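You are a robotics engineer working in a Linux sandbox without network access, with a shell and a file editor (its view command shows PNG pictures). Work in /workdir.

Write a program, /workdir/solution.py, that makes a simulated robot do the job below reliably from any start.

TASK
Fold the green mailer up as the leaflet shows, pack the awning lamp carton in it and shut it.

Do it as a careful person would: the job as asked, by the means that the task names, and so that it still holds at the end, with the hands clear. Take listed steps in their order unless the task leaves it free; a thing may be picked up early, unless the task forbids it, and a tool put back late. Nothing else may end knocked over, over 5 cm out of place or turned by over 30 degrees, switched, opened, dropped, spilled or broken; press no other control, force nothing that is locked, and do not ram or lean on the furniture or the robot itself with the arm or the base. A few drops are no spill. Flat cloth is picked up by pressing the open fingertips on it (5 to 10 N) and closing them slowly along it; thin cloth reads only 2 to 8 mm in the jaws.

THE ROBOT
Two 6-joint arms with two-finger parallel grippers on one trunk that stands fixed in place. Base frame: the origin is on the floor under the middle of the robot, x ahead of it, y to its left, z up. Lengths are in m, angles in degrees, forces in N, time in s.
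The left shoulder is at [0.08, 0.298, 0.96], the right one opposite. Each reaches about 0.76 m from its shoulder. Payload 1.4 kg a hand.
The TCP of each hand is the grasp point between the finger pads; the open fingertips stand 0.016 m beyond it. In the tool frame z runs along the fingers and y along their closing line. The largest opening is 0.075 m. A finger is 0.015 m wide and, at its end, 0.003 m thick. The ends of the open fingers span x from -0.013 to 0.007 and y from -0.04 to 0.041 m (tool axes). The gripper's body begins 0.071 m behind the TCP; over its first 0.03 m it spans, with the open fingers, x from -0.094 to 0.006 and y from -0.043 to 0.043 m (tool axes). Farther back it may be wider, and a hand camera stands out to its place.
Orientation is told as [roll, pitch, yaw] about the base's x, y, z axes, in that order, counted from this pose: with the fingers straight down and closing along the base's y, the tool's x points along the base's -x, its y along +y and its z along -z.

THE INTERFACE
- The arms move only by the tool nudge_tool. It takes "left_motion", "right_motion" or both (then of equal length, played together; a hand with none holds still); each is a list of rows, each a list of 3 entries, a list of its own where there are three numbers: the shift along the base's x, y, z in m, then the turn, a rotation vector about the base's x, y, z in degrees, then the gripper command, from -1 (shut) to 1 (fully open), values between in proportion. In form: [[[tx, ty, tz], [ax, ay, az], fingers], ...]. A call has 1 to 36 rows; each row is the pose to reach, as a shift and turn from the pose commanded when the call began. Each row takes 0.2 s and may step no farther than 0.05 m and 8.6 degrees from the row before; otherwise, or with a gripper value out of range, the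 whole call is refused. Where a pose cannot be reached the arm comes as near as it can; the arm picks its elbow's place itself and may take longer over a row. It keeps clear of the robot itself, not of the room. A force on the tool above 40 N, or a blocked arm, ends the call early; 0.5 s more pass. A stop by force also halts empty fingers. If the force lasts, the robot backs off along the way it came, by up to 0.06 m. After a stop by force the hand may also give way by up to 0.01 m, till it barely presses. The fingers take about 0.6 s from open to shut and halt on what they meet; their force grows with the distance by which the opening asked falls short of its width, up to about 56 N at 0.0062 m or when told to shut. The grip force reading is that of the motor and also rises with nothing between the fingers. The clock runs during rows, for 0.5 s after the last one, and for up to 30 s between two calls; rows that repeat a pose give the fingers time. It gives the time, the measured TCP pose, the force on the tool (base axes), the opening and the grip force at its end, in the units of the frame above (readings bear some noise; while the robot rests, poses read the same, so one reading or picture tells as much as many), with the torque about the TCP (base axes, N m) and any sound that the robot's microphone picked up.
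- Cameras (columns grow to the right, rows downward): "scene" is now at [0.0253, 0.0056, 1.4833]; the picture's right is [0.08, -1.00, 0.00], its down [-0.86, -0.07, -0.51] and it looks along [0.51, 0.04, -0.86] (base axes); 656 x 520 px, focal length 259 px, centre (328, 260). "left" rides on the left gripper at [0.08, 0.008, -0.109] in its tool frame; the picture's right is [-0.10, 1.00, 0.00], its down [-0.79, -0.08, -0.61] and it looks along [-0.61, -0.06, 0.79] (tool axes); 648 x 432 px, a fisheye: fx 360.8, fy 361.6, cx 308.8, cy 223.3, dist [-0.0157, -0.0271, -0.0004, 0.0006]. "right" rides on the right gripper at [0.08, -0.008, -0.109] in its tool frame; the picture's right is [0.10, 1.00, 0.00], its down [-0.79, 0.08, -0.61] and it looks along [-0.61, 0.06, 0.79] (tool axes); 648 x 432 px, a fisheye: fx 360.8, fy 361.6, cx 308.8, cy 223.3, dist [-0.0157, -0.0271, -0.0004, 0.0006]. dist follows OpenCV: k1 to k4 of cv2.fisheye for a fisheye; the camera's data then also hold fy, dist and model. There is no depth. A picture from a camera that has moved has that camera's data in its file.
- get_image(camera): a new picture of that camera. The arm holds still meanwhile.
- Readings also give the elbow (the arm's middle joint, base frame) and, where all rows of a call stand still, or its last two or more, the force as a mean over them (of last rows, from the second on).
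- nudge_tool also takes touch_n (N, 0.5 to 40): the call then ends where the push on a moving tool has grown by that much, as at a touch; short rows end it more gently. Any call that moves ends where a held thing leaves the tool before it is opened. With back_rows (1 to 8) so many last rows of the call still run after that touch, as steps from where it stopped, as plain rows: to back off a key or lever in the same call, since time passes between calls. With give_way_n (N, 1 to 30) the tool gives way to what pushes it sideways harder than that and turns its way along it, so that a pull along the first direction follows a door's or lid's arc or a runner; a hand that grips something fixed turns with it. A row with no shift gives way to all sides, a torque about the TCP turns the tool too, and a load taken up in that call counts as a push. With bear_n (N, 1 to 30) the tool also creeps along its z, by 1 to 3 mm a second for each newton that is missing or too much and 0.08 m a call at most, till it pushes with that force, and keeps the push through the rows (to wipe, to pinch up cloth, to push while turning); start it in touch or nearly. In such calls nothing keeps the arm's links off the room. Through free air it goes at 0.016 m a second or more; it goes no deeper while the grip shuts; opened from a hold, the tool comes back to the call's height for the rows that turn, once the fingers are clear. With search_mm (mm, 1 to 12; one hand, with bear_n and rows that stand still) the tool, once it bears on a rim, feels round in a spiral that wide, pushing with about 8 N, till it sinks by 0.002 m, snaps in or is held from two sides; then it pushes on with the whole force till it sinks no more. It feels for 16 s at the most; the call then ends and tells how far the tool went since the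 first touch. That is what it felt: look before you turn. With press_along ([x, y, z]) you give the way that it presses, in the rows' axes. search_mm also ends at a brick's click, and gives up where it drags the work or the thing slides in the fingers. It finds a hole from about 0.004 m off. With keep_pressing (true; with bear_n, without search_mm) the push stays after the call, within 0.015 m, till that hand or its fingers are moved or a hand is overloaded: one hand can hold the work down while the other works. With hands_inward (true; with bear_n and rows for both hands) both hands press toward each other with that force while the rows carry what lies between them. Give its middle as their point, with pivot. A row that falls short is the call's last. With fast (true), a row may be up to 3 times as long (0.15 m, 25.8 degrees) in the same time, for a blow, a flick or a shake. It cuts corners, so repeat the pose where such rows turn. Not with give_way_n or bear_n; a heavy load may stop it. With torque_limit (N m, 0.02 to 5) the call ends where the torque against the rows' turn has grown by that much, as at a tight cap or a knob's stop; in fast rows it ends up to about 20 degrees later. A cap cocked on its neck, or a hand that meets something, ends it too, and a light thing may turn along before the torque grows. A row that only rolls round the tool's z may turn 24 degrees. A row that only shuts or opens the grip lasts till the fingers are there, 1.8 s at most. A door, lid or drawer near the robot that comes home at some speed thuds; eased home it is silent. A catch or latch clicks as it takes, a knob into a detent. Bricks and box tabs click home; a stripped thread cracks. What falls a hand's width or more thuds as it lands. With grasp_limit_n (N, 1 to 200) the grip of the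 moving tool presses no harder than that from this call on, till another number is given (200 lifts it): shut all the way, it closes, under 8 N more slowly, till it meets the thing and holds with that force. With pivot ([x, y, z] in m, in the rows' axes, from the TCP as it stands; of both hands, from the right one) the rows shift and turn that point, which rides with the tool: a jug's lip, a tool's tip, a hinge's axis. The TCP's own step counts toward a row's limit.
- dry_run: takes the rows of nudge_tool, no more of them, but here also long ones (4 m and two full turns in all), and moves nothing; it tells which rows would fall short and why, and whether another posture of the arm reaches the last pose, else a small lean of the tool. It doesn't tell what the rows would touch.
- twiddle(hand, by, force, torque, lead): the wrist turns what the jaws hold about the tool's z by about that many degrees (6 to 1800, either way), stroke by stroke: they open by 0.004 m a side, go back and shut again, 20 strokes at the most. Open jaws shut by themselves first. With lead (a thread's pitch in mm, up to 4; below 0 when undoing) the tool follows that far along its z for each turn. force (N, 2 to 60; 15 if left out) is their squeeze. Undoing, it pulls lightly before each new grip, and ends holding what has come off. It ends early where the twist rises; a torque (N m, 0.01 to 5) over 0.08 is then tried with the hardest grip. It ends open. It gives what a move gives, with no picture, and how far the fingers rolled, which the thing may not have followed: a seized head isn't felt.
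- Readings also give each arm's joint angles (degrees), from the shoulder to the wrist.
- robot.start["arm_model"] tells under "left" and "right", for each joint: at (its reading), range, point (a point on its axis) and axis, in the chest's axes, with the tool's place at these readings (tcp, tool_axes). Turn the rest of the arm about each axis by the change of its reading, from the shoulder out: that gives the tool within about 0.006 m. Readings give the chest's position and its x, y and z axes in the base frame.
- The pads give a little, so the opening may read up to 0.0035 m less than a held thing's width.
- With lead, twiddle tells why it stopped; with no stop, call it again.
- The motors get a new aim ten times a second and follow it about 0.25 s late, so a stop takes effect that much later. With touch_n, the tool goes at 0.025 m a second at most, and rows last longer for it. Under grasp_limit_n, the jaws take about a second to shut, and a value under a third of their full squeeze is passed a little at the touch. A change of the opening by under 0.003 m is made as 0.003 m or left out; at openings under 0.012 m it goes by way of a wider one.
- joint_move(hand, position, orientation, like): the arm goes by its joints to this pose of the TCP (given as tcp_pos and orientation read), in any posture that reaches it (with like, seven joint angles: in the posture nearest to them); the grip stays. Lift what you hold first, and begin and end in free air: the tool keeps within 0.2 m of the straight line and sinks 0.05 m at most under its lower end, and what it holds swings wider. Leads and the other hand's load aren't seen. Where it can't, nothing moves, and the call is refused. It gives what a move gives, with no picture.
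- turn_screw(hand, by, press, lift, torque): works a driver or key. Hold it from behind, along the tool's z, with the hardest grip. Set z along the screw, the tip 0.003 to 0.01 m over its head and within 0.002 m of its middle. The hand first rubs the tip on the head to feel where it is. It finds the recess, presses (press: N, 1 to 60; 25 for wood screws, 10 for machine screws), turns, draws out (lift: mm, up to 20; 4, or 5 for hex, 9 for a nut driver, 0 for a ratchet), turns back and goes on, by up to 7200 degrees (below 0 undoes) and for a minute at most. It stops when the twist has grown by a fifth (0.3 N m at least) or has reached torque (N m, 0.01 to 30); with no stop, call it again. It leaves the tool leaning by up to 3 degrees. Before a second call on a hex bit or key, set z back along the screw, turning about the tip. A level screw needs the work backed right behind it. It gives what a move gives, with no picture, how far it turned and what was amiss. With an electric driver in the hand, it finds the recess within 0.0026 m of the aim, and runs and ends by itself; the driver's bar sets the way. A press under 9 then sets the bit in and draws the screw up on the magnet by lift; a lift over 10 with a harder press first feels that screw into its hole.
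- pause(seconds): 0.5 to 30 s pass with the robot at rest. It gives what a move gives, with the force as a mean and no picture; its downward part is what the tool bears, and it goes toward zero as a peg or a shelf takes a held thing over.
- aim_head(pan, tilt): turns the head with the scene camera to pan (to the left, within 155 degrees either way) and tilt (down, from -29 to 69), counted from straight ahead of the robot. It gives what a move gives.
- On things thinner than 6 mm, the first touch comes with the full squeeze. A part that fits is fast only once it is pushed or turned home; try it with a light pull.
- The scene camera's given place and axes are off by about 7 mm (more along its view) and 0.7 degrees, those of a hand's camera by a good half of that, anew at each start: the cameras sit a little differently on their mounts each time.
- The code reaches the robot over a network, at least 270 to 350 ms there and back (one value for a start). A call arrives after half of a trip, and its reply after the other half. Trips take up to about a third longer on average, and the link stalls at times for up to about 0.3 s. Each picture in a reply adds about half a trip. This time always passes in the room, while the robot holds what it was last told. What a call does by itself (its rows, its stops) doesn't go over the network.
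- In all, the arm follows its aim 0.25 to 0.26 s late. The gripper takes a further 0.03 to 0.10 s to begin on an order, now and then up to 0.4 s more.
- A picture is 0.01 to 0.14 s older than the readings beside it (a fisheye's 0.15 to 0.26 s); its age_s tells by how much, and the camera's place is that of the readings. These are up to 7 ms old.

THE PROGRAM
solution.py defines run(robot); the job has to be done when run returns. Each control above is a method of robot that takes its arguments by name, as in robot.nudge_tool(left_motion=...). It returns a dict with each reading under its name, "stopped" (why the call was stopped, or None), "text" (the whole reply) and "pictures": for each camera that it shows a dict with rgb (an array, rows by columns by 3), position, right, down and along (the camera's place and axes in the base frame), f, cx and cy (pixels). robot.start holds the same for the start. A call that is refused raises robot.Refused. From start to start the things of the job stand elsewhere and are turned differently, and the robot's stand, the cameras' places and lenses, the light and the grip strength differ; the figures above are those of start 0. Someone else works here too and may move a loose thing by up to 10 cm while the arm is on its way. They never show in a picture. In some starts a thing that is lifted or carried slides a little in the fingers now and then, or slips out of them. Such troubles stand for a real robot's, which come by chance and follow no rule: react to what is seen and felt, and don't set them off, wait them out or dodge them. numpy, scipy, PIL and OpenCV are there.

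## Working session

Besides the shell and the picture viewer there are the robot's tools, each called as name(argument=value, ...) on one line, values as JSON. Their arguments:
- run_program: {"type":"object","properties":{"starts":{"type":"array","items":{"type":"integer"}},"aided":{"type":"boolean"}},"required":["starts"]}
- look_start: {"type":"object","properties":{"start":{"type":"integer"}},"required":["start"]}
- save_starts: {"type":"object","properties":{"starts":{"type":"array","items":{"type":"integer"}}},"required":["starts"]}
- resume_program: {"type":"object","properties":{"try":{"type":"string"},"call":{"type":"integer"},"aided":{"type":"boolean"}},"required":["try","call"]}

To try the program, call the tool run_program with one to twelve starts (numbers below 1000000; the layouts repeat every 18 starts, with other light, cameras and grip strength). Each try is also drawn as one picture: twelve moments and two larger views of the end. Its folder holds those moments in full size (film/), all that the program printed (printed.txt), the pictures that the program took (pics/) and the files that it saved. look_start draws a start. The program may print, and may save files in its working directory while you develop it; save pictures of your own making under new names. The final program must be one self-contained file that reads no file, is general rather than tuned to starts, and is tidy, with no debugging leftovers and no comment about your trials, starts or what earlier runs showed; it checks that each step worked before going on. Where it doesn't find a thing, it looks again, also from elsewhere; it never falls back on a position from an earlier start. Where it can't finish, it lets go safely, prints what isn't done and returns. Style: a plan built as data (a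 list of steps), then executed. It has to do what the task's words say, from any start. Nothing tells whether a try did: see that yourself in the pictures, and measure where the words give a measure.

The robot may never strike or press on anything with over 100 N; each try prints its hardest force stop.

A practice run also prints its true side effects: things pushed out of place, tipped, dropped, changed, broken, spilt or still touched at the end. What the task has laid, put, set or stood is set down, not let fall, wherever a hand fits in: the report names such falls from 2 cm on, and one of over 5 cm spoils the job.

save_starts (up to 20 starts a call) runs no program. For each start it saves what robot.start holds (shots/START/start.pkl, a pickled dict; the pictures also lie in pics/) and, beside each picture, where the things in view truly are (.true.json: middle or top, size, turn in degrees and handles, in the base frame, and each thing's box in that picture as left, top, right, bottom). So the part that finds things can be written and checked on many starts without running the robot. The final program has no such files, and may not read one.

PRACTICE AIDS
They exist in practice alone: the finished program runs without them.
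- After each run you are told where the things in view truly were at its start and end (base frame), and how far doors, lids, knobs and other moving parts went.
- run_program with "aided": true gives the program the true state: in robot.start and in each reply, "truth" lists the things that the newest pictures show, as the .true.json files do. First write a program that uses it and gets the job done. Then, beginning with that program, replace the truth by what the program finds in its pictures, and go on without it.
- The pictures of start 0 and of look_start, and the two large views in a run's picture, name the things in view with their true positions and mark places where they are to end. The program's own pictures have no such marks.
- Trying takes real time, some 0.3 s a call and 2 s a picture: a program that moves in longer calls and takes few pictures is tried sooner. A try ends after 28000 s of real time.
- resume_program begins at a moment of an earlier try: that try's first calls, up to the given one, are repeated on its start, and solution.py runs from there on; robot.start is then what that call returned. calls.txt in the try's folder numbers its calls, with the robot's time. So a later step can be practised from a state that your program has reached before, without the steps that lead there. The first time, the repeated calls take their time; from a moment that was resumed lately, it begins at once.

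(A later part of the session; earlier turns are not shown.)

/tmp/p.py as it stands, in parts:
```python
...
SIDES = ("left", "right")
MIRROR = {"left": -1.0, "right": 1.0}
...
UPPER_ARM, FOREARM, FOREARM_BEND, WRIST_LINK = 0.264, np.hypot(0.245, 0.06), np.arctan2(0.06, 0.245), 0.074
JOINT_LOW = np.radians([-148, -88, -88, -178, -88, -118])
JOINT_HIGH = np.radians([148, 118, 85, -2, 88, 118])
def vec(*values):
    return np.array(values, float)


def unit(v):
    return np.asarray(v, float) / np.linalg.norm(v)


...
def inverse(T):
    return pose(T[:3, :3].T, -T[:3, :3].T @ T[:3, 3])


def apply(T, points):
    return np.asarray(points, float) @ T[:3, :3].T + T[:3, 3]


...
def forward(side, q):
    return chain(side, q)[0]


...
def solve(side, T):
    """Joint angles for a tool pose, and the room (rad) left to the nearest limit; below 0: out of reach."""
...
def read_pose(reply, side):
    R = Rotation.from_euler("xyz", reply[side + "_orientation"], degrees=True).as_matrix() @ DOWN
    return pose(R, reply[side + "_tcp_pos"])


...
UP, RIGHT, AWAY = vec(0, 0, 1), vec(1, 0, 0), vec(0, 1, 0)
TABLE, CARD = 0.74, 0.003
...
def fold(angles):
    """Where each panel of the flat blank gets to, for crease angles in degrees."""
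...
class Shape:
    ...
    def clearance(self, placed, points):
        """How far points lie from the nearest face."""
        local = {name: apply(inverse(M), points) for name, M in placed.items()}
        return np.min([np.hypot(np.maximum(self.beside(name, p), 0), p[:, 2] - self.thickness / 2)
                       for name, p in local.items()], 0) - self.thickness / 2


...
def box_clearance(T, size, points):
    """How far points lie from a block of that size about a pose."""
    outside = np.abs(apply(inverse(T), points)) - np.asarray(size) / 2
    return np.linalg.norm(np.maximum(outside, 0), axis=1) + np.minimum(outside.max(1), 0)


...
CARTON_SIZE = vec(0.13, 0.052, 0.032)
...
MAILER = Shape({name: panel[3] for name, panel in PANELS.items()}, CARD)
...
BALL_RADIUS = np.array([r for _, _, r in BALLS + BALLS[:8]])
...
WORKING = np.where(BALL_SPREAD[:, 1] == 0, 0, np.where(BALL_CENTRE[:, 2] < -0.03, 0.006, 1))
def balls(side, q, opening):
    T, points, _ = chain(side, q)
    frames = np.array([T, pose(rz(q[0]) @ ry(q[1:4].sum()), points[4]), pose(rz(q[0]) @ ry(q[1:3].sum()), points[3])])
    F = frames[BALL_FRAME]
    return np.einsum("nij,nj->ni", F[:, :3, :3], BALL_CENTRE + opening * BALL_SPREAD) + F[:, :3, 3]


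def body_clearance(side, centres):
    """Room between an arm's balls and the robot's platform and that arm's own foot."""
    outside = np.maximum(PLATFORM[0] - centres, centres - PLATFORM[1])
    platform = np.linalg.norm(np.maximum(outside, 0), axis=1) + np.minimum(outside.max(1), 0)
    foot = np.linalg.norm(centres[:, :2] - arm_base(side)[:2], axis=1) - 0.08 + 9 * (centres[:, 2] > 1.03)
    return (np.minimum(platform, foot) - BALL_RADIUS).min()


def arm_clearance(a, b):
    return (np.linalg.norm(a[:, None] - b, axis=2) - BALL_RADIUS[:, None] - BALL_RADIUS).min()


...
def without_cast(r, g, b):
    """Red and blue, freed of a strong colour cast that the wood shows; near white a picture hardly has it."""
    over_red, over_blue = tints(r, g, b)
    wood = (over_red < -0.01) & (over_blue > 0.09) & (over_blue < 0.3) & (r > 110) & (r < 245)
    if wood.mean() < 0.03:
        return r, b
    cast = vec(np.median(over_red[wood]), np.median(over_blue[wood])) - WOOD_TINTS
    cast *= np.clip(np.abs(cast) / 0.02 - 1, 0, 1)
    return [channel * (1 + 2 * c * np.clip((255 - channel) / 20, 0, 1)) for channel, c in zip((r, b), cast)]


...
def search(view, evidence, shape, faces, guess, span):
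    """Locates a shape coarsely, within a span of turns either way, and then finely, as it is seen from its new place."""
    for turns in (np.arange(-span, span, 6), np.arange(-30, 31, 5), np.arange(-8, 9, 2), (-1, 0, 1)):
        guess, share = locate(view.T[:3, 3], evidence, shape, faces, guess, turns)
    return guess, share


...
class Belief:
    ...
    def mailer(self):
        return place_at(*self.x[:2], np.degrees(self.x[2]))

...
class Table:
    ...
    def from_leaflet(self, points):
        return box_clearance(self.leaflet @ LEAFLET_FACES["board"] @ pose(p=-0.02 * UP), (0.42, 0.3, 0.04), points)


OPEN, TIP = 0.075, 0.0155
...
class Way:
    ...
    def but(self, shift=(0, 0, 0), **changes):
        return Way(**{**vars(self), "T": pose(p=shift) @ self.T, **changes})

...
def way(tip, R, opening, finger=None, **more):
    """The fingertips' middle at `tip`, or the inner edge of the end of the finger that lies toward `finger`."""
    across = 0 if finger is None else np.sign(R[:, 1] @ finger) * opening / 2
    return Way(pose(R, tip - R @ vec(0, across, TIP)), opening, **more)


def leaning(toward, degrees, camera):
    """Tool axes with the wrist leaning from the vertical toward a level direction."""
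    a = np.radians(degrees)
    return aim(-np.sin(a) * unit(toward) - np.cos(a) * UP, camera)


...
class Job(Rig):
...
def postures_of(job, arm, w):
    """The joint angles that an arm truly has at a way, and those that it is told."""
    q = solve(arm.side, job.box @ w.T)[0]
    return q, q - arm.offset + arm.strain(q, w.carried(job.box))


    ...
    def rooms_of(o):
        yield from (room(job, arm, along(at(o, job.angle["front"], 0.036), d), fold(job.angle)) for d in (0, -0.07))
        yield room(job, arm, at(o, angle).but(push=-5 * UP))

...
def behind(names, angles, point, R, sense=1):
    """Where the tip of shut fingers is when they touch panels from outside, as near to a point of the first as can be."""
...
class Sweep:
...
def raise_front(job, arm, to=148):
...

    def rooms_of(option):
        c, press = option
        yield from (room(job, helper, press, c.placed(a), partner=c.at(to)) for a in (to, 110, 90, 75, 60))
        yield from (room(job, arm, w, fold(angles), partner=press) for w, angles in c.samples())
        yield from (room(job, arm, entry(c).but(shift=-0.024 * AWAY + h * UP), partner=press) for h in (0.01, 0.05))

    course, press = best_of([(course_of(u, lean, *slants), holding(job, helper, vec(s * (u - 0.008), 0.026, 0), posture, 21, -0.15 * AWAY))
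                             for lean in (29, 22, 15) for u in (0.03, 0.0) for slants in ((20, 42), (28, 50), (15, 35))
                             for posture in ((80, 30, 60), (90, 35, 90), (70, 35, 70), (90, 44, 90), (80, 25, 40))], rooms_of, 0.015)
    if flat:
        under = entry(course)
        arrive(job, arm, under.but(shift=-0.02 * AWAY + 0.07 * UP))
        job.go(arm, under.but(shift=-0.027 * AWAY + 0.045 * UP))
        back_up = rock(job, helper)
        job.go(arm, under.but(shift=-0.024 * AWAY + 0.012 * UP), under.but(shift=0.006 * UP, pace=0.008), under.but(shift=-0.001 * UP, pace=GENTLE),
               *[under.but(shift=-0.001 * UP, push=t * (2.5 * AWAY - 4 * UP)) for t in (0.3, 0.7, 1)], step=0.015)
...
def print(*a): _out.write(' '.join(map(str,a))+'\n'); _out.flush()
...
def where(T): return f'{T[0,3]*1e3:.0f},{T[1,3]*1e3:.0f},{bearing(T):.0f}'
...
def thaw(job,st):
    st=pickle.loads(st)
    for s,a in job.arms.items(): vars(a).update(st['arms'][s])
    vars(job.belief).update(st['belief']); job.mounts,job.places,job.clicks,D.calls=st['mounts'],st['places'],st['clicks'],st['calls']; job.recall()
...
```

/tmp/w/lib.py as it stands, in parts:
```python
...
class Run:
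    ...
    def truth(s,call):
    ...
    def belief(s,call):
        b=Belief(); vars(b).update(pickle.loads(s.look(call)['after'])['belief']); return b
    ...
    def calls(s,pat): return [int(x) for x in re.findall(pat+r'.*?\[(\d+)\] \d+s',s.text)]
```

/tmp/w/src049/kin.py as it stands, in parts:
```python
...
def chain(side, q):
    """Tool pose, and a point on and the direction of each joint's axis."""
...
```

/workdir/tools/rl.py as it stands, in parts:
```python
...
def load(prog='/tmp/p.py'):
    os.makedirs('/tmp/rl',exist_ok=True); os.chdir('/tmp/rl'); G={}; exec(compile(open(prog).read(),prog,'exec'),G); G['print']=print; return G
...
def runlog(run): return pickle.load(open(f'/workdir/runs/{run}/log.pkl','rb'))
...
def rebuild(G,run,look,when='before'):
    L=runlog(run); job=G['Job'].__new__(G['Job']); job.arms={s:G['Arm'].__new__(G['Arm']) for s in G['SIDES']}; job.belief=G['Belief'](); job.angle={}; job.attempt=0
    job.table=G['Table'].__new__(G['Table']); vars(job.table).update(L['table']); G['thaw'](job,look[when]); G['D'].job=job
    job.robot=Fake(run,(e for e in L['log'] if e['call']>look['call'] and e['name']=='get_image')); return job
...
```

```bash
cd /workdir; sed -i 's|np.abs(cast) / 0.02 - 1|np.abs(cast) / 0.03 - 1|' src/sight.py; head -8 src/sight.py; tools/bx.sh /tmp/p.py; cat > /tmp/w/t_rf2.py <<'E'
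import sys,glob,time,re; sys.path.insert(0,'/workdir/tools')
from rl import *
G=load(sys.argv[1]); G['trace']=lambda *a:None; globals().update({k:v for k,v in G.items() if k not in globals()})
def state(run_,L,c):
    job=rebuild(G,run_,[l for l in L['looks'] if l['call']<c][-1],'after')
    if c in L['states']: thaw(job,L['states'][c][1])
    return job
NAMES='lim elbow body table arm armT leaf carton mailer'.split()
def room2(job, arm, w, placed=None, whole=False, partner=None):
    other, turning = job.other(arm), solve(arm.side, job.box @ w.T)[1]
    q, told = postures_of(job, arm, w)
    centres, as_told = balls(arm.side, q, w.opening), balls(arm.side, told, w.opening)
    theirs = postures_of(job, other, partner) if partner else (other.joints + other.offset, other.aim)
    radius = BALL_RADIUS - (0 if whole else WORKING)
    found = [0.15 * min(turning, (told - JOINT_LOW).min(), (JOINT_HIGH - told).min(), 1.35 - abs(q[4])),
             0.05 * (min(q[2], told[2]) + np.pi / 2 - FOREARM_BEND - 0.25),
             body_clearance(arm.side, as_told), (centres[:, 2] - radius - TABLE).min(),
             *[arm_clearance(a, balls(other.side, b, (partner or other).opening)) for a, b in zip((centres, as_told), theirs)]]
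    found.append((job.table.from_leaflet(centres) - BALL_RADIUS).min())
    found.append((box_clearance(job.carton, CARTON_SIZE, centres) - radius).min() + 0.008)
    found.append((MAILER.clearance(placed, apply(inverse(job.box), centres)) - radius).min() if placed else 1)
    k=int(np.argmin(found)); return round(found[k]*1e3),NAMES[k],np.degrees(told).round().astype(int).tolist()
class Stop(Exception): pass
for run_ in sys.argv[2:]:
    L=runlog(run_); txt=open(f'/workdir/runs/{run_}/log.txt').read()
    m=re.search(r'== raise_front (\w) \[(\d+)\]',txt); job=state(run_,L,int(m[2])); arm=job.arms['left' if m[1]=='l' else 'right']
    print(run_,'box',where(job.box),'carton',where(job.carton))
    def best(options,rooms_of,need):
        G['room']=room2
        for i in range(0,len(options),5):
            R=[list(rooms_of(o)) for o in options[i:i+5]]
            j=max(range(5),key=lambda j:min(r[0] for r in R[j])); k=min(range(len(R[j])),key=lambda k:R[j][k][0])
            print(' lean',(29,22,15)[i//30],'u',(3,0)[i//15%2],'sl',i//5%3,'post',j,'way',k,R[j][k])
        raise Stop
    G['best_of']=best
    try: G['raise_front'](job,arm)
    except Stop: pass
E
python3 /tmp/w/t_rf2.py /tmp/p.py 049_start224 049_start216 049_start229
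```

```text
WOOD_TINTS = vec(-0.1, 0.165)


def tints(r, g, b):
    return (g - r) / (g + r + 12), (g - b) / (g + b + 12)

049_start224 box 419,207,-84 carton 655,-196,44
 lean 29 u 3 sl 0 post 0 way 10 (-7, 'body', [76, 46, 5, -89, 14, -33])
 lean 29 u 3 sl 1 post 0 way 10 (-4, 'body', [74, 42, 15, -102, 9, -36])
 lean 29 u 3 sl 2 post 0 way 10 (-7, 'body', [76, 49, -3, -80, 17, -31])
 lean 29 u 0 sl 0 post 0 way 10 (-11, 'body', [77, 51, -6, -83, 15, -31])
 lean 29 u 0 sl 1 post 0 way 10 (-4, 'body', [76, 47, 6, -97, 10, -34])
 lean 29 u 0 sl 2 post 0 way 10 (-12, 'body', [78, 55, -14, -74, 18, -29])
 lean 22 u 3 sl 0 post 4 way 10 (5, 'body', [73, 47, 0, -82, 8, -31])
 lean 22 u 3 sl 1 post 4 way 10 (10, 'body', [72, 42, 11, -95, 2, -34])
 lean 22 u 3 sl 2 post 4 way 10 (3, 'body', [74, 50, -7, -73, 11, -30])
 lean 22 u 0 sl 0 post 0 way 10 (2, 'body', [75, 52, -10, -76, 8, -30])
 lean 22 u 0 sl 1 post 0 way 5 (3, 'mailer', [57, 53, 8, -114, -14, -47])
 lean 22 u 0 sl 2 post 0 way 10 (-1, 'body', [76, 56, -19, -67, 11, -28])
 lean 15 u 3 sl 0 post 4 way 2 (15, 'mailer', [-5, 49, 15, -57, 21, 21])
 lean 15 u 3 sl 1 post 4 way 5 (12, 'mailer', [54, 49, 15, -118, -16, -48])
 lean 15 u 3 sl 2 post 4 way 2 (15, 'mailer', [-5, 49, 15, -57, 21, 21])
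 lean 15 u 0 sl 0 post 4 way 2 (15, 'mailer', [-1, 48, 16, -57, 21, 26])
 lean 15 u 0 sl 1 post 0 way 5 (3, 'mailer', [57, 53, 8, -114, -14, -47])
 lean 15 u 0 sl 2 post 4 way 6 (12, 'armT', [63, 51, -11, -86, 2, -43])
049_start216 box 419,166,-88 carton 579,-292,-61
 lean 29 u 3 sl 0 post 0 way 10 (-2, 'body', [75, 44, 11, -87, 17, -29])
 lean 29 u 3 sl 1 post 0 way 10 (-4, 'body', [73, 40, 21, -101, 12, -32])
 lean 29 u 3 sl 2 post 0 way 10 (0, 'body', [75, 47, 4, -78, 19, -26])
 lean 29 u 0 sl 0 post 0 way 10 (-4, 'body', [76, 49, 1, -82, 17, -28])
 lean 29 u 0 sl 1 post 0 way 10 (-6, 'body', [75, 45, 12, -96, 12, -31])
 lean 29 u 0 sl 2 post 0 way 10 (-2, 'body', [77, 52, -7, -72, 20, -25])
 lean 22 u 3 sl 0 post 4 way 10 (8, 'body', [72, 44, 7, -81, 10, -28])
 lean 22 u 3 sl 1 post 4 way 10 (6, 'body', [71, 40, 17, -94, 5, -30])
 lean 22 u 3 sl 2 post 4 way 10 (9, 'body', [73, 47, 0, -72, 12, -26])
 lean 22 u 0 sl 0 post 4 way 10 (5, 'body', [74, 49, -3, -76, 10, -26])
 lean 22 u 0 sl 1 post 0 way 5 (3, 'mailer', [55, 49, 17, -116, -12, -45])
 lean 22 u 0 sl 2 post 4 way 10 (6, 'body', [75, 53, -11, -67, 13, -25])
 lean 15 u 3 sl 0 post 4 way 2 (15, 'mailer', [-13, 51, 13, -56, 16, 21])
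 lean 15 u 3 sl 1 post 4 way 5 (12, 'mailer', [52, 46, 23, -120, -14, -46])
 lean 15 u 3 sl 2 post 4 way 8 (14, 'armT', [65, 43, -3, -74, 8, -33])
 lean 15 u 0 sl 0 post 4 way 2 (15, 'mailer', [-9, 50, 14, -55, 17, 25])
 lean 15 u 0 sl 1 post 4 way 5 (3, 'mailer', [55, 49, 17, -116, -12, -45])
 lean 15 u 0 sl 2 post 4 way 7 (12, 'armT', [64, 47, -8, -77, 7, -36])
049_start229 box 417,166,-89 carton 693,-140,59
 lean 29 u 3 sl 0 post 4 way 10 (11, 'body', [74, 44, 10, -87, 18, -30])
 lean 29 u 3 sl 1 post 4 way 10 (9, 'body', [72, 41, 20, -101, 13, -33])
 lean 29 u 3 sl 2 post 4 way 10 (13, 'body', [74, 47, 3, -78, 21, -28])
 lean 29 u 0 sl 0 post 4 way 10 (10, 'body', [75, 49, 0, -82, 19, -29])
 lean 29 u 0 sl 1 post 4 way 5 (3, 'mailer', [54, 49, 16, -118, -10, -47])
 lean 29 u 0 sl 2 post 4 way 10 (12, 'body', [75, 53, -8, -73, 21, -27])
 lean 22 u 3 sl 0 post 4 way 2 (15, 'mailer', [-15, 50, 12, -61, 16, 20])
 lean 22 u 3 sl 1 post 4 way 5 (12, 'mailer', [51, 46, 23, -121, -12, -48])
 lean 22 u 3 sl 2 post 4 way 7 (12, 'armT', [62, 41, 4, -86, 11, -40])
 lean 22 u 0 sl 0 post 4 way 2 (15, 'mailer', [-11, 49, 14, -60, 16, 24])
 lean 22 u 0 sl 1 post 4 way 5 (3, 'mailer', [54, 49, 16, -118, -10, -47])
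 lean 22 u 0 sl 2 post 4 way 7 (7, 'armT', [64, 46, -5, -82, 12, -38])
 lean 15 u 3 sl 0 post 4 way 8 (13, 'armT', [63, 40, 4, -84, 5, -36])
 lean 15 u 3 sl 1 post 4 way 5 (12, 'mailer', [51, 46, 23, -121, -12, -48])
 lean 15 u 3 sl 2 post 4 way 8 (-1, 'armT', [64, 43, -4, -74, 9, -35])
 lean 15 u 0 sl 0 post 4 way 8 (9, 'armT', [64, 45, -6, -79, 6, -35])
 lean 15 u 0 sl 1 post 4 way 5 (3, 'mailer', [54, 49, 16, -118, -10, -47])
 lean 15 u 0 sl 2 post 4 way 8 (-4, 'armT', [65, 49, -14, -69, 10, -33])
```

```bash
cd /workdir; cat > /tmp/w/t_rf3.py <<'E'
exec(open('/tmp/w/lib.py').read())
import glob,re
rows=[]
for d in sorted(glob.glob('/workdir/runs/04[3-9]_start*')):
    n=d.split('/')[-1]
    try:
        R=Run(n); c0=R.calls('== raise_front')[0]; c=[k for k in R.calls('  started') if k>c0][0]; cu=[k for k in R.calls('  under') if k>c0][0]
    except Exception as e: continue
    txt=open(d+'/log.txt').read(); side={'l':'left','r':'right'}[re.search(r'== raise_front (\w)',txt)[1]]
    s=''
    for k in (cu,c-1,c,c+1):
        e=R.log[k]; r=e['r']
        if side not in e.get('want',{}): continue
        want,off,push=e['want'][side]; q=solve(side,read_pose(r,side))[0]; B=R.belief(k).mailer()
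        W=inverse(B)@forward(side,want+off); M=inverse(B)@forward(side,q+off)
        if k==cu: lean=np.degrees(np.arctan2(W[1,2],-W[2,2])); z0=W[:3,2]
        s+=f" | {(apply(M,TIP*UP)*1e3).round()[1:]} f{R.truth(k)[1]['front']:.0f} F{np.linalg.norm(r[side+'_wrist_force']):.0f}{' STOP' if r.get('stopped') else ''}"
    rows.append((round(lean),f"{n[-3:]} L{int(n[-3:])%18} z{(z0*100).round()} n{len(R.calls('== raise_front'))}"+s))
    del R
for r in sorted(rows): print(*r)
E
timeout 400 python3 /tmp/w/t_rf3.py
```

```text
15 126 L0 z[-34.  24. -91.] n1 | [-120.    3.] f0 F10 | [-120.    3.] f14 F11 | [-107.   25.] f36 F8 | [-75.  49.] f73 F5
15 134 L8 z[-34.  24. -91.] n1 | [-124.   -0.] f0 F10 | [-123.   -0.] f14 F10 | [-115.   15.] f24 F9 | [-92.  42.] f56 F6
15 144 L0 z[-34.  24. -91.] n1 | [-117.    4.] f0 F8 | [-117.    4.] f16 F7 | [-106.   25.] f34 F9 | [-70.  53.] f75 F5
15 170 L8 z[-34.  24. -91.] n2 | [-125.    0.] f0 F11 | [-125.   -0.] f12 F13 | [-118.   14.] f20 F11 | [-110.   29.] f35 F10
15 180 L0 z[-34.  24. -91.] n1 | [-122.    5.] f0 F10 | [-122.    5.] f14 F12 | [-113.   22.] f29 F8 | [-82.  51.] f68 F6
15 188 L8 z[-34.  24. -91.] n2 | [-124.   -0.] f0 F11 | [-124.   -0.] f10 F9 | [-116.   15.] f20 F10 | [-117.   24.] f24 F2 STOP
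15 206 L8 z[-34.  24. -91.] n1 | [-127.   -0.] f0 F9 | [-127.   -0.] f14 F8 | [-117.   18.] f27 F9 | [-94.  44.] f59 F6
15 216 L0 z[-34.  24. -91.] n2 | [-121.    3.] f0 F9 | [-121.    3.] f0 F10 | [-68.  48.] f0 F9 | [-49.  58.] f0 F8
15 224 L8 z[-34.  24. -91.] n3 | [-127.    0.] f1 F9 | [-126.    0.] f9 F9 | [-120.   12.] f16 F10 | [-122.   21.] f19 F2 STOP
22 137 L11 z[-34.  35. -87.] n1 | [-122.    6.] f1 F10 | [-122.    6.] f18 F11 | [-112.   25.] f34 F8 | [-76.  52.] f76 F6
22 149 L5 z[-34.  35. -87.] n1 | [-121.    6.] f0 F11 | [-120.    6.] f16 F11 | [-110.   28.] f34 F10 | [-74.  56.] f76 F6
22 155 L11 z[-34.  35. -87.] n1 | [-119.    8.] f0 F11 | [-119.    8.] f18 F12 | [-109.   28.] f36 F8 | [-73.  54.] f77 F6
22 158 L14 z[-34.  35. -87.] n1 | [-119.    4.] f0 F9 | [-119.    4.] f17 F9 | [-107.   26.] f35 F9 | [-76.  51.] f72 F6
22 173 L11 z[-34.  35. -87.] n1 | [-121.    7.] f0 F10 | [-120.    7.] f18 F11 | [-107.   32.] f41 F9 | [-74.  53.] f76 F7
22 175 L13 z[-34.  35. -87.] n1 | [-116.    4.] f0 F9 | [-116.    4.] f18 F8 | [-100.   28.] f41 F9 | [-75.  45.] f69 F7
22 176 L14 z[-34.  35. -87.] n1 | [-122.    5.] f0 F10 | [-121.    5.] f18 F11 | [-107.   30.] f40 F8 | [-75.  52.] f75 F6
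22 209 L11 z[-34.  35. -87.] n1 | [-121.    6.] f0 F13 | [-121.    6.] f18 F12 | [-109.   29.] f38 F9 | [-74.  53.] f77 F7
22 211 L13 z[-34.  35. -87.] n1 | [-120.    4.] f1 F9 | [-120.    4.] f18 F10 | [-104.   31.] f43 F8 | [-75.  50.] f75 F7
22 212 L14 z[-34.  35. -87.] n1 | [-122.    5.] f0 F10 | [-122.    5.] f16 F10 | [-109.   29.] f37 F8 | [-75.  54.] f75 F6
22 221 L5 z[-34.  35. -87.] n1 | [-120.    5.] f0 F10 | [-120.    5.] f14 F11 | [-112.   22.] f26 F10 | [-85.  51.] f63 F7
22 229 L13 z[-34.  35. -87.] n1 | [-120.    4.] f0 F10 | [-120.    4.] f18 F11 | [-103.   32.] f44 F8 | [-73.  50.] f76 F7
22 230 L14 z[-34.  35. -87.] n1 | [-125.    5.] f0 F12 | [-125.    4.] f18 F11 | [-112.   27.] f37 F9 | [-80.  51.] f74 F5
29 127 L1 z[ 34.  46. -82.] n1 | [-114.    7.] f1 F11 | [-114.    7.] f1 F12 | [-66.  53.] f1 F7 | [-62.  54.] f7 F6
29 129 L3 z[-34.  46. -82.] n2 | [-114.    6.] f1 F9 | [-113.    4.] f23 F11 | [-91.  35.] f54 F8 | [-74.  45.] f72 F8
29 130 L4 z[-34.  46. -82.] n1 | [-115.    8.] f0 F14 | [-115.    8.] f14 F15 | [-93.  32.] f54 F9 | [-75.  45.] f73 F8
29 131 L5 z[-26.  47. -84.] n1 | [-120.    4.] f0 F11 | [-119.    3.] f15 F10 | [-104.   31.] f42 F8 | [-76.  50.] f73 F6
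29 135 L9 z[-26.  47. -84.] n1 | [-118.    5.] f0 F10 | [-118.    5.] f14 F10 | [-107.   27.] f33 F10 | [-76.  53.] f71 F7
29 136 L10 z[-34.  46. -82.] n1 | [-121.    7.] f0 F11 | [-120.    7.] f16 F11 | [-108.   30.] f36 F9 | [-78.  53.] f72 F6
29 138 L12 z[-34.  46. -82.] n1 | [-114.    4.] f0 F10 | [-114.    4.] f22 F9 | [-97.  31.] f47 F10 | [-73.  46.] f73 F9
29 141 L15 z[-34.  46. -82.] n1 | [-114.    5.] f1 F12 | [-114.    5.] f23 F12 | [-95.  33.] f49 F8 | [-72.  47.] f73 F8
29 143 L17 z[-34.  46. -82.] n1 | [-114.    8.] f0 F12 | [-113.    8.] f14 F13 | [-89.  37.] f55 F8 | [-72.  47.] f72 F9
29 145 L1 z[ 47.  43. -77.] n1 | [-117.    7.] f0 F12 | [-116.    7.] f20 F13 | [-103.   31.] f42 F8 | [-75.  50.] f73 F6
29 146 L2 z[-34.  46. -82.] n1 | [-113.    7.] f-0 F9 | [-113.    7.] f22 F12 | [-94.  35.] f49 F8 | [-72.  49.] f73 F6
29 150 L6 z[-34.  46. -82.] n2 | [-116.    6.] f1 F12 | [-116.    6.] f1 F11 | [-70.  52.] f1 F8 | [-51.  62.] f1 F8
29 151 L7 z[-34.  46. -82.] n1 | [-113.    4.] f0 F8 | [-113.    4.] f22 F8 | [-87.  38.] f56 F9 | [-70.  47.] f73 F9
29 154 L10 z[-34.  46. -82.] n1 | [-117.    6.] f0 F13 | [-117.    6.] f18 F12 | [-103.   30.] f41 F9 | [-75.  50.] f72 F8
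29 156 L12 z[-34.  46. -82.] n1 | [-112.    3.] f0 F7 | [-111.    3.] f20 F6 | [-93.  33.] f48 F9 | [-71.  47.] f71 F10
29 157 L13 z[-26.  47. -84.] n1 | [-116.    4.] f0 F9 | [-116.    4.] f20 F9 | [-97.  33.] f48 F8 | [-75.  47.] f72 F8
29 160 L16 z[-34.  46. -82.] n1 | [-115.    6.] f1 F9 | [-115.    6.] f15 F10 | [-93.  35.] f54 F9 | [-75.  46.] f73 F8
29 164 L2 z[-34.  46. -82.] n1 | [-113.    8.] f0 F10 | [-113.    8.] f22 F10 | [-95.  35.] f49 F8 | [-73.  49.] f73 F8
29 166 L4 z[-34.  46. -82.] n1 | [-115.    7.] f0 F9 | [-115.    7.] f21 F9 | [-99.  32.] f46 F8 | [-75.  48.] f72 F8
29 171 L9 z[-26.  47. -84.] n1 | [-119.    4.] f0 F12 | [-118.    4.] f14 F11 | [-107.   28.] f34 F9 | [-76.  52.] f71 F7
29 172 L10 z[-34.  46. -82.] n1 | [-120.    5.] f1 F10 | [-120.    5.] f17 F10 | [-105.   31.] f41 F8 | [-78.  50.] f72 F7
29 177 L15 z[-34.  46. -82.] n1 | [-114.    4.] f1 F9 | [-114.    4.] f20 F9 | [-96.  32.] f46 F8 | [-72.  48.] f73 F7
29 178 L16 z[-34.  46. -82.] n1 | [-115.    7.] f1 F9 | [-114.    6.] f12 F10 | [-93.  34.] f46 F9 | [-75.  44.] f74 F8
29 179 L17 z[-34.  46. -82.] n1 | [-114.    8.] f0 F9 | [-114.    8.] f23 F8 | [-95.  35.] f50 F9 | [-74.  47.] f72 F9
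29 181 L1 z[ 47.  43. -77.] n1 | [-114.    6.] f0 F9 | [-114.    6.] f20 F10 | [-94.  36.] f50 F8 | [-73.  49.] f73 F8
29 183 L3 z[-34.  46. -82.] n1 | [-114.    6.] f0 F12 | [-114.    5.] f22 F11 | [-91.  36.] f55 F9 | [-74.  46.] f73 F8
29 185 L5 z[-26.  47. -84.] n2 | [-120.    4.] f0 F11 | [-120.    4.] f8 F11 | [-113.   23.] f21 F12 | [-105.   37.] f36 F10
29 186 L6 z[-34.  46. -82.] n1 | [-117.    8.] f1 F12 | [-117.    7.] f15 F12 | [-106.   32.] f37 F8 | [-75.  54.] f72 F5
29 187 L7 z[-34.  46. -82.] n1 | [-115.    5.] f1 F9 | [-115.    5.] f23 F10 | [-92.  35.] f54 F7 | [-74.  46.] f73 F9
29 189 L9 z[-34.  46. -82.] n1 | [-116.    5.] f1 F9 | [-116.    4.] f15 F10 | [-102.   29.] f37 F9 | [-79.  47.] f66 F7
29 190 L10 z[-34.  46. -82.] n1 | [-118.    7.] f1 F11 | [-118.    7.] f17 F11 | [-108.   28.] f35 F10 | [-75.  53.] f74 F5
29 192 L12 z[-34.  46. -82.] n1 | [-115.    4.] f0 F11 | [-115.    4.] f21 F12 | [-99.  30.] f45 F9 | [-75.  47.] f72 F8
29 195 L15 z[-34.  46. -82.] n1 | [-114.    6.] f0 F8 | [-114.    6.] f20 F8 | [-98.  31.] f43 F9 | [-72.  50.] f72 F9
29 197 L17 z[-34.  46. -82.] n1 | [-115.    6.] f0 F9 | [-115.    6.] f21 F9 | [-97.  33.] f48 F10 | [-75.  48.] f72 F9
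29 199 L1 z[ 47.  43. -77.] n1 | [-114.    6.] f0 F9 | [-113.    5.] f21 F11 | [-92.  35.] f53 F7 | [-74.  46.] f74 F7
29 200 L2 z[-34.  46. -82.] n1 | [-113.    7.] f1 F8 | [-113.    6.] f22 F9 | [-92.  36.] f53 F9 | [-73.  48.] f73 F8
29 202 L4 z[-34.  46. -82.] n1 | [-114.    8.] f0 F12 | [-114.    7.] f21 F11 | [-97.  33.] f47 F8 | [-74.  49.] f72 F8
29 203 L5 z[-26.  47. -84.] n1 | [-118.    5.] f0 F9 | [-118.    5.] f20 F10 | [-98.  35.] f48 F8 | [-76.  49.] f73 F7
29 204 L6 z[-34.  46. -82.] n1 | [-113.    7.] f1 F9 | [-113.    7.] f23 F9 | [-90.  37.] f54 F8 | [-73.  48.] f73 F8
29 207 L9 z[-34.  46. -82.] n1 | [-114.    5.] f1 F9 | [-114.    5.] f23 F9 | [-90.  35.] f54 F9 | [-73.  45.] f73 F7
29 208 L10 z[-34.  46. -82.] n1 | [-113.    7.] f0 F7 | [-113.    7.] f12 F9 | [-104.   24.] f29 F10 | [-71.  44.] f74 F9
29 214 L16 z[-34.  46. -82.] n1 | [-114.    7.] f0 F9 | [-114.    6.] f22 F10 | [-91.  37.] f55 F8 | [-74.  47.] f73 F7
29 217 L1 z[ 34.  46. -82.] n1 | [-114.    7.] f0 F10 | [-114.    7.] f23 F11 | [-93.  36.] f52 F8 | [-74.  48.] f73 F8
29 218 L2 z[-34.  46. -82.] n1 | [-113.    6.] f0 F10 | [-113.    6.] f21 F10 | [-94.  35.] f50 F9 | [-72.  49.] f73 F7
29 220 L4 z[-34.  46. -82.] n1 | [-115.    8.] f1 F14 | [-115.    8.] f21 F13 | [-100.   32.] f44 F9 | [-75.  48.] f72 F7
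29 223 L7 z[-34.  46. -82.] n1 | [-115.    4.] f0 F10 | [-114.    4.] f26 F9 | [-92.  34.] f55 F8 | [-74.  44.] f73 F8
29 231 L15 z[-34.  46. -82.] n1 | [-113.    3.] f0 F8 | [-113.    3.] f20 F8 | [-92.  32.] f50 F9 | [-76.  42.] f66 F8
29 233 L17 z[-34.  46. -82.] n1 | [-114.    7.] f0 F11 | [-114.    7.] f22 F10 | [-96.  34.] f48 F9 | [-74.  47.] f72 F9
```

```bash
cd /workdir; awk '/== raise_front/{f=1} f' runs/049_start224/log.txt | cut -c1-230 | head -70; sed -n '/^def drag/,/^def /p;/^def flatten/,/^def /p' src/hands.py
```

```text
== raise_front r [170] 323s @410,222,-81  
    look 172 r [403,137] box[17,6]-3 carton[-2,1]+0  
    look 177 l [399,227] box[17,6]-3 carton[-3,2]+0  
  rocked 14 [181] 348s @408,230,-85 tilt(14, 24) l[-29,170,49]w0 r[29,-138,48]w0 back=31 LO=5 lid=12 flap=9
  under [182] 351s @414,230,-84 tilt(10, 16) l[-27,169,49]w0 r[30,-124,0]w0 
  holds [187] 362s @412,231,-84 l[15,28,2]w0 r[31,-122,0]w0 front=9 LO=1 lid=0 flap=2
  started [188] 365s @412,231,-84 l[15,28,2]w0 r[32,-116,12]w0 front=16
   TEXT 189 stopped in row 4 (right hand): the arm was blocked (hand on something outside)
    look 192 r [307,99,383,159,284,104,217,28,224,31] box[17,7]-3 carton[-2,1]+0  
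raise the front wall: raise_front has not worked
  RECOVER [194] 374s @413,231,-84 l[15,38,121]w0 r[45,-99,134]w0 front=9
    look 196  [379] box[17,7]-3 carton[-2,1]+0  
  renewed True [199] 386s @413,231,-84 r[69,-109,192]w16 
  renewed True [201] 392s @413,231,-84  
    look 201 lr [340,341,461,340,338,461] box[18,7]-3 carton[-2,0]+0  
== raise_front r [204] 392s @413,231,-84  
    look 206 r [423,139] box[18,7]-3 carton[-2,2]+0  
    look 211 l [401,208] box[18,7]-3 carton[-3,2]+0  
   TEXT 214 left hand SHORT: row 9 (row 9: the arm would meet the other arm; short by 0.008 m and 0.0 degrees)
   TEXT 215 left hand SHORT: row 1 (row 1: the arm would meet the other arm; short by 0.021 m and 0.0 degrees)
raise_front: the left hand was stopped
   TEXT 216 right hand SHORT: row 1 (row 1: the arm would meet the other arm; short by 0.007 m and 0.0 degrees)
   TEXT 217 right hand SHORT: row 3 (row 3: the arm would meet the other arm; short by 0.023 m and 0.0 degrees)
    look 217 r [394,102] box[18,8]-3 carton[1,1]+1  
raise the front wall: raise_front has not worked
  RECOVER [219] 416s @415,232,-84 tilt(1, 2) l[-25,163,58]w0 r[11,-142,47]w16 
    look 221  [400] box[18,10]-3 carton[-2,3]+0  
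  renewed True [224] 427s @417,252,-89 r[62,-153,90]w32 
  renewed True [226] 433s @417,252,-89  
    look 226 lr [341,329,458] box[18,10]-3 carton[-1,1]+1  
== raise_front r [229] 433s @417,252,-89  
    look 231 r [425,154] box[18,10]-3 carton[-1,2]+0  
    look 236 l [404,181] box[18,10]-3 carton[-1,2]+0  
   TEXT 239 left hand SHORT: row 1 (row 1: the arm would meet the other arm; short by 0.005 m and 3.0 degrees)
   TEXT 240 left hand SHORT: row 1 (row 1: the arm would meet the other arm; short by 0.013 m and 1.0 degrees)
raise_front: the left hand was stopped
   TEXT 241 right hand SHORT: row 1 (row 1: the arm would meet the other arm; short by 0.006 m and 1.0 degrees)
   TEXT 242 right hand SHORT: row 3 (row 3: the arm would meet the other arm; short by 0.024 m and 1.0 degrees)
    look 242 r [397,139] box[18,10]-3 carton[-2,2]+0  
raise the front wall: raise_front has not worked
  RECOVER [244] 456s @417,252,-89 l[-22,135,92]w0 r[40,-138,47]w16 
   TEXT 245 left hand SHORT: row 1 (row 1: the arm would meet the other arm; short by 0.008 m and 2.0 degrees)
    look 247  [398] box[18,10]-3 carton[-2,2]+0  
  renewed True [250] 467s @417,252,-89 r[56,-154,88]w32 
  renewed True [252] 472s @417,252,-89  
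    look 252 lr [339,335,403] box[18,10]-3 carton[0,1]+1  
Not done: raise the front wall; fold the far front ear in; fold the near front ear in; roll the far side wall in; roll the near side wall in; fold the near wing; fold the tuck flap and the far wing; pack the carton; shut the lid
END RI=13 RO=0 RW=0 back=31 front=9 LO=0 lid=0 LI=19 LW=0 flap=2 carton [423,245,16] 136 481s
real 1927 cpu 54
def drag(job, arm, name, goal):
    """Scoops a started panel up and draws the blank to a place by it."""
    root, out, length = STARTS[name]
    before = job.angle[name]

    def at(angle, slant):
        M = fold({**job.angle, name: angle})[name]
        return way(apply(M, root + (length - 0.024) * out + CARD / 2 * UP), M[:3, :3] @ aim(-out, -AWAY) @ ry(-np.radians(slant)), 0.056)

    expect(before > 5, f"the {name} lies flat")
    angle, slant = first_with_room(job, arm, [(angle, slant) for slant in range(0, 41, 5) for angle in (45, 52, 60)], lambda o: [
        (at(*o).but(shift=d * (out + 1.3 * UP)).carried(M), {}) for d in (0, 0.03) for M in (np.eye(4), inverse(job.box) @ goal)])
    pinch(job, arm, lambda: at(angle, slant), name, low=True)
    job.bend({name: angle - 5}, 10)
    shift_to(job, arm, goal)
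    job.bend({name: max(before, rest_after(angle - 3))}, 7)
    loose = slack(job.now(arm)).but(T=job.measured(arm), opening=0.05)
    job.go(arm, loose, loose.but(shift=0.025 * out + 0.015 * UP), loose.but(shift=0.03 * out + 0.04 * UP))


def flatten(job, arm, name):
def flatten(job, arm, name):
    """Presses a panel down on both sides of its crease if it has been bent too far; else it would roll over at the wrong crease."""
    root, out, _ = STARTS[name]
    if job.angle[name] > 16:
        options = [way(root + 0.01 * out + CARD * UP, leaning(out, -1, -AWAY) @ ry(-np.radians(slant)), 0.055) for slant in range(0, 41, 4)]
        w = first_with_room(job, arm, options, lambda w: [(w.but(shift=0.06 * UP), {}), (w.but(push=-10 * UP), {name: 0})])
        arrive(job, arm, w.but(shift=0.06 * UP))
        job.go(arm, w.but(shift=0.025 * UP), w.but(pace=0.006), *[w.but(push=-f * UP) for f in (2, 4, 7, 10, 10)])
        trace('flattened')
        job.bend({name: 12}, 3, surely=True)
        job.go(arm, w, w.but(shift=0.06 * UP), step=0.02)


def pinch_front(job, arm, angle):
```

```bash
cd /workdir; sed -i 's/for lean in (29, 22, 15) for u in (0.03, 0.0)/for lean in (29, 22) for u in (0.03, 0.0)/' src/folds.py; tools/bx.sh /tmp/p.py; python3 - <<'E'
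s=open('/tmp/w/t_rf2.py').read()
s=s[:s.index('for run_ in sys.argv')]+'''
for run_,c in (('049_start224',170),('049_start224',204),('049_start224',229),('049_start216',0),('049_start229',0),('049_start217',0)):
    L=runlog(run_); txt=open(f'/workdir/runs/{run_}/log.txt').read()
    m=re.search(r'== raise_front (\\w) \\[(\\d+)\\]',txt); job=state(run_,L,c or int(m[2])); arm=job.arms['left' if m[1]=='l' else 'right']; helper=job.other(arm)
    got=[]
    def arrive_(job,arm,w,*a): got.append(w); raise Stop
    G['arrive']=arrive_
    try: G['raise_front'](job,arm)
    except Stop: pass
    wait=got[0].but(shift=-0.007*AWAY-0.025*UP)
    print(run_,c,'box',where(job.box),'z',(wait.T[:3,2]*100).round())
    def at(option, sunk):
        spot, R = option
        return way(behind(["lid"], {**job.angle, "back": job.angle["back"] - sunk}, vec(*spot, CARD), R, -1)[0], R, 0)
    for u,v in ((0.05,0.17),(0.07,0.17)):
      for lean in (15,25,35,45):
        s=''
        for k in (0.5,1,2,100):
            toward=unit(k*helper.out-AWAY); o=((u*MIRROR[helper.side],v),leaning(toward,lean,toward))
            r=min(room2(job,helper,at(o,sunk),fold({**job.angle,"back": job.angle["back"] - max(0, sunk)}),partner=wait) for sunk in (-25,0,14)); s+=f' {r[0]:4d} {r[1]:6s}'
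        print('  ',u,v,lean,s)
'''
open('/tmp/w/t_rf4.py','w').write(s)
E
python3 /tmp/w/t_rf4.py /tmp/p.py
```

```text
049_start224 170 box 419,207,-84 z [-47.  33. -82.]
   0.05 0.17 15    25 elbow    23 elbow    20 elbow    14 elbow 
   0.05 0.17 25    39 mailer   37 mailer   33 elbow    17 elbow 
   0.05 0.17 35    22 mailer   30 mailer   33 mailer   18 elbow 
   0.05 0.17 45    13 mailer   22 mailer   31 mailer   18 elbow 
   0.07 0.17 15    26 elbow    25 elbow    21 elbow    15 elbow 
   0.07 0.17 25    39 mailer   37 mailer   33 elbow    17 elbow 
   0.07 0.17 35    26 mailer   37 mailer   33 mailer   17 elbow 
   0.07 0.17 45    20 mailer   29 mailer   22 mailer   15 elbow 
049_start224 204 box 422,214,-87 z [-47.  33. -82.]
   0.05 0.17 15    21 elbow    19 elbow    15 elbow     6 elbow 
   0.05 0.17 25    39 mailer   36 elbow    28 elbow     9 elbow 
   0.05 0.17 35    21 mailer   29 mailer   34 mailer    9 elbow 
   0.05 0.17 45    13 mailer   22 mailer   31 mailer    5 elbow 
   0.07 0.17 15    22 elbow    19 elbow    16 elbow     7 elbow 
   0.07 0.17 25    39 mailer   36 elbow    28 elbow     8 elbow 
   0.07 0.17 35    25 mailer   37 mailer   34 mailer    6 elbow 
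   0.07 0.17 45    20 mailer   29 mailer   21 mailer   -6 lim   
049_start224 229 box 427,234,-92 z [-34.  35. -87.]
   0.05 0.17 15    14 elbow    11 elbow     5 elbow   -40 lim   
   0.05 0.17 25    36 elbow    30 elbow    20 elbow   -43 lim   
   0.05 0.17 35    18 mailer   28 mailer   29 elbow   -49 lim   
   0.05 0.17 45    13 mailer   20 mailer   30 mailer  -59 lim   
   0.07 0.17 15    14 elbow    10 elbow     4 elbow   -42 lim   
   0.07 0.17 25    35 elbow    29 elbow    18 elbow   -46 lim   
   0.07 0.17 35    22 mailer   38 mailer   27 elbow   -54 lim   
   0.07 0.17 45    19 mailer   28 mailer   19 mailer  -67 lim   
049_start216 0 box 419,166,-88 z [-26.  36. -90.]
   0.05 0.17 15    20 elbow    18 elbow    14 elbow     6 elbow 
   0.05 0.17 25    38 mailer   36 elbow    29 elbow    11 elbow 
   0.05 0.17 35    24 mailer   37 mailer   33 mailer   14 elbow 
   0.05 0.17 45    16 mailer   31 mailer   25 mailer   14 elbow 
   0.07 0.17 15    22 elbow    20 elbow    16 elbow     8 elbow 
   0.07 0.17 25    38 mailer   37 elbow    30 elbow    12 elbow 
   0.07 0.17 35    33 mailer   35 mailer   33 mailer   13 elbow 
   0.07 0.17 45    27 mailer   21 mailer   22 mailer   11 elbow 
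049_start229 0 box 417,166,-89 z [-34.  35. -87.]
   0.05 0.17 15    21 elbow    19 elbow    15 elbow     7 elbow 
   0.05 0.17 25    38 mailer   37 elbow    30 elbow    12 elbow 
   0.05 0.17 35    25 mailer   37 mailer   33 mailer   15 elbow 
   0.05 0.17 45    15 mailer   30 mailer   27 mailer   14 elbow 
   0.07 0.17 15    22 elbow    20 elbow    17 elbow     9 elbow 
   0.07 0.17 25    38 mailer   37 elbow    30 elbow    13 elbow 
   0.07 0.17 35    32 mailer   37 mailer   33 mailer   14 elbow 
   0.07 0.17 45    26 mailer   22 mailer   22 mailer   12 elbow 
049_start217 0 box 427,-154,-87 z [ 34.  46. -82.]
   0.05 0.17 15     8 elbow     4 elbow   -11 lim     -47 lim   
   0.05 0.17 25    34 elbow    29 elbow    20 elbow   -42 lim   
   0.05 0.17 35    27 mailer   37 mailer   32 elbow   -40 lim   
   0.05 0.17 45    16 mailer   33 mailer   27 mailer  -42 lim   
   0.07 0.17 15    10 elbow     6 elbow    -2 lim     -45 lim   
   0.07 0.17 25    34 elbow    29 elbow    20 elbow   -42 lim   
   0.07 0.17 35    35 mailer   37 mailer   31 elbow   -43 lim   
   0.07 0.17 45    28 mailer   22 mailer   24 mailer  -47 lim   
```

```bash
cd /workdir; cat src/body.py; cat > /tmp/w/t_rf5.py <<'E'
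exec(open('/tmp/w/lib.py').read())
R=Run('049_start224')
for k in (180,181,213,214,215,216,217,239,240):
    r=R.log[k]['r']
    if 'left_tcp_pos' not in r: continue
    q={s:solve(s,read_pose(r,s))[0] for s in SIDES}; b={s:balls(s,q[s],0) for s in SIDES}
    D=np.linalg.norm(b['left'][:,None]-b['right'][None],axis=2)-BALL_RADIUS[:,None]-BALL_RADIUS[None]; i,j=np.unravel_index(D.argmin(),D.shape)
    print(k,[np.degrees(q[s]).round().astype(int).tolist() for s in SIDES],'rep',np.round(r['left_joint angles']).astype(int).tolist(),np.round(r['right_joint angles']).astype(int).tolist(),round(arm_clearance(b['left'],b['right'])*1e3),i,j,b['left'][i].round(3),b['right'][j].round(3))
E
python3 /tmp/w/t_rf5.py
```

```text
# An arm as balls: (frame, centre, radius). Frames: finger (y from the pad's face), tool, wrist link, forearm.
BALLS = [("finger", (0, 0.001, 0.012), 0.007), ("finger", (-0.002, 0.003, -0.009), 0.011),
         ("finger", (-0.034, 0.012, -0.036), 0.012), ("finger", (-0.087, 0.017, -0.062), 0.012),
         ("finger", (0, 0.016, -0.053), 0.012), ("finger", (-0.06, 0.014, -0.05), 0.012),
         ("finger", (-0.016, 0.007, -0.02), 0.01), ("finger", (0, 0.008, -0.032), 0.011), ("tool", (-0.003, 0.036, -0.075), 0.012),
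         ("tool", (-0.003, -0.036, -0.075), 0.012), ("tool", (-0.085, 0.036, -0.08), 0.012),
         ("tool", (-0.085, -0.036, -0.08), 0.012), ("tool", (-0.044, 0, -0.112), 0.033),
         ("tool", (-0.044, 0, -0.168), 0.036), ("tool", (-0.09, 0, -0.102), 0.016), ("tool", (0.012, 0, -0.116), 0.013),
         ("tool", (0.05, 0, -0.116), 0.013), ("tool", (0.089, 0, -0.12), 0.021), ("wrist", (0.074, 0, 0), 0.036),
         ("wrist", (0.071, 0, 0.025), 0.034), ("wrist", (0.005, 0, 0.072), 0.053), ("forearm", (-0.06, 0, -0.023), 0.035),
         ("forearm", (-0.13, 0, -0.035), 0.038), ("forearm", (-0.2, 0, -0.05), 0.04)]
PLATFORM = vec(-0.3, -0.436, 0.784), vec(0.158, 0.436, 0.865)
BALL_FRAME = np.array([{"wrist": 1, "forearm": 2}.get(f, 0) for f, _, _ in BALLS] + [0] * 8)
BALL_CENTRE = np.array([c for _, c, _ in BALLS] + [vec(*c) * (1, -1, 1) for _, c, _ in BALLS[:8]])
BALL_RADIUS = np.array([r for _, _, r in BALLS + BALLS[:8]])
BALL_SPREAD = np.outer([0.5] * 8 + [0] * (len(BALLS) - 8) + [-0.5] * 8, vec(0, 1, 0))
WORKING = np.where(BALL_SPREAD[:, 1] == 0, 0, np.where(BALL_CENTRE[:, 2] < -0.03, 0.006, 1))


def balls(side, q, opening):
    T, points, _ = chain(side, q)
    frames = np.array([T, pose(rz(q[0]) @ ry(q[1:4].sum()), points[4]), pose(rz(q[0]) @ ry(q[1:3].sum()), points[3])])
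    F = frames[BALL_FRAME]
    return np.einsum("nij,nj->ni", F[:, :3, :3], BALL_CENTRE + opening * BALL_SPREAD) + F[:, :3, 3]


def body_clearance(side, centres):
    """Room between an arm's balls and the robot's platform and that arm's own foot."""
    outside = np.maximum(PLATFORM[0] - centres, centres - PLATFORM[1])
    platform = np.linalg.norm(np.maximum(outside, 0), axis=1) + np.minimum(outside.max(1), 0)
    foot = np.linalg.norm(centres[:, :2] - arm_base(side)[:2], axis=1) - 0.08 + 9 * (centres[:, 2] > 1.03)
    return (np.minimum(platform, foot) - BALL_RADIUS).min()


def arm_clearance(a, b):
    return (np.linalg.norm(a[:, None] - b, axis=2) - BALL_RADIUS[:, None] - BALL_RADIUS).min()
180 [[3, 50, -16, -51, 18, 35], [73, 49, -16, -65, 2, -28]] rep [-3, 50, 0, 74, 39, 72, -35] [73, 49, 0, 74, 25, 92, -28] 83 23 18 [0.3 0.3 1.1] [0.2 0.2 1. ]
181 [[4, 50, -15, -52, 19, 36], [73, 49, -16, -65, 2, -28]] rep [-4, 50, 0, 75, 38, 72, -36] [73, 49, 0, 74, 25, 92, -28] 83 23 18 [0.3 0.3 1.1] [0.2 0.2 1. ]
214 [[4, 50, -18, -48, 19, 39], [74, 54, -26, -59, 3, -25]] rep [-4, 50, 0, 72, 42, 71, -39] [74, 54, 0, 64, 31, 93, -25] 75 23 18 [0.3 0.3 1.1] [0.2 0.3 1. ]
215 [[4, 50, -18, -48, 19, 39], [74, 54, -26, -59, 3, -25]] rep [-4, 50, 0, 72, 42, 71, -39] [74, 54, 0, 64, 31, 93, -25] 75 23 18 [0.3 0.3 1.1] [0.2 0.3 1. ]
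216 [[4, 51, -18, -48, 19, 39], [74, 54, -26, -59, 3, -25]] rep [-4, 50, 0, 72, 42, 71, -39] [74, 54, 0, 64, 31, 93, -25] 75 23 18 [0.3 0.3 1.1] [0.2 0.3 1. ]
217 [[4, 51, -19, -48, 19, 39], [74, 54, -25, -60, 3, -25]] rep [-4, 50, 0, 72, 42, 71, -39] [74, 54, 0, 65, 30, 94, -25] 77 23 18 [0.3 0.3 1.1] [0.2 0.3 1. ]
239 [[4, 43, -12, -46, 21, 46], [76, 55, -24, -63, 12, -21]] rep [-4, 43, 0, 78, 44, 70, -46] [76, 55, 0, 66, 27, 102, -21] 91 23 19 [0.3 0.3 1.1] [0.2 0.2 1. ]
240 [[4, 43, -12, -46, 21, 46], [76, 55, -24, -63, 12, -21]] rep [-4, 43, 0, 78, 44, 70, -46] [76, 55, 0, 66, 27, 102, -21] 91 23 19 [0.3 0.3 1.1] [0.2 0.2 1. ]
```

```bash
cd /workdir; sed -n '/^def chain/,/^def forward/p' src/kin.py; grep -l "meet the other arm" runs/04[0-9]_start*/log.txt | tr '\n' ' '; cat > /tmp/w/t_rf6.py <<'E'
exec(open('/tmp/w/lib.py').read())
import glob,re
rows=[]
for d in sorted(glob.glob('/workdir/runs/04[3-9]_start*')):
    n=d.split('/')[-1]; txt=open(d+'/log.txt').read()
    if int(n[-3:])%18 not in (8,0,5,9) and 'meet the other' not in txt: continue
    try: R=Run(n)
    except Exception: continue
    best=[]
    for k,e in enumerate(R.log):
        r=e.get('r') or {}
        if 'left_tcp_pos' not in r: continue
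        q={s:solve(s,read_pose(r,s))[0] for s in SIDES}; o=(9,)
        for s,t in (SIDES,SIDES[::-1]):
            b=balls(s,q[s],r[s+'_opening']); P=chain(t,q[t])[1]; A,B=P[1],P[2]
            f=np.clip((b-A)@(B-A)/((B-A)@(B-A)),0,1); D=np.linalg.norm(b-A-f[:,None]*(B-A),axis=1)-BALL_RADIUS; i=D.argmin(); o=min(o,(round(D[i]*1e3)/1e3,s[0],int(i),round(float(f[i]),2)))
        hit='meet the other' in r.get('text','')
        if hit: print(n[-3:],k,'HIT',o,round(arm_clearance(*[balls(s,q[s],r[s+'_opening']) for s in SIDES]),3))
        else: best.append((o,k))
    print(n[-3:],f'L{int(n[-3:])%18}',min(best),flush=True)
E
timeout 300 python3 /tmp/w/t_rf6.py
```

```text
def chain(side, q):
    """Tool pose, and a point on and the direction of each joint's axis."""
    R0 = rz(q[0])
    R1, R2, R3 = R0 @ ry(q[1]), R0 @ ry(q[1] + q[2]), R0 @ ry(q[1] + q[2] + q[3])
    R4 = R3 @ rx(-q[4])
    R5 = R4 @ rz(-q[5]) @ DOWN
    shoulder = arm_base(side) + 0.02 * R0[:, 0]
    elbow = shoulder + UPPER_ARM * R1[:, 2]
    wrist = elbow + R2 @ vec(0.245, 0, 0.06)
    centre = wrist - WRIST_LINK * R3[:, 2]
    points = np.array([arm_base(side), shoulder, elbow, wrist, centre, centre])
    axes = np.array([R0[:, 2], R0[:, 1], R0[:, 1], R0[:, 1], -R3[:, 0], -R4[:, 2]])
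    return pose(R5, centre + R5 @ WRIST_TO_TCP), points, axes


def forward(side, q):
runs/042_start0/log.txt runs/043_start138/log.txt runs/044_start158/log.txt runs/044_start160/log.txt runs/049_start224/log.txt Traceback (most recent call last):
  File "/tmp/w/t_rf6.py", line 11, in <module>
    r=e.get('r') or {}
      ^^^^^
AttributeError: 'int' object has no attribute 'get'
```

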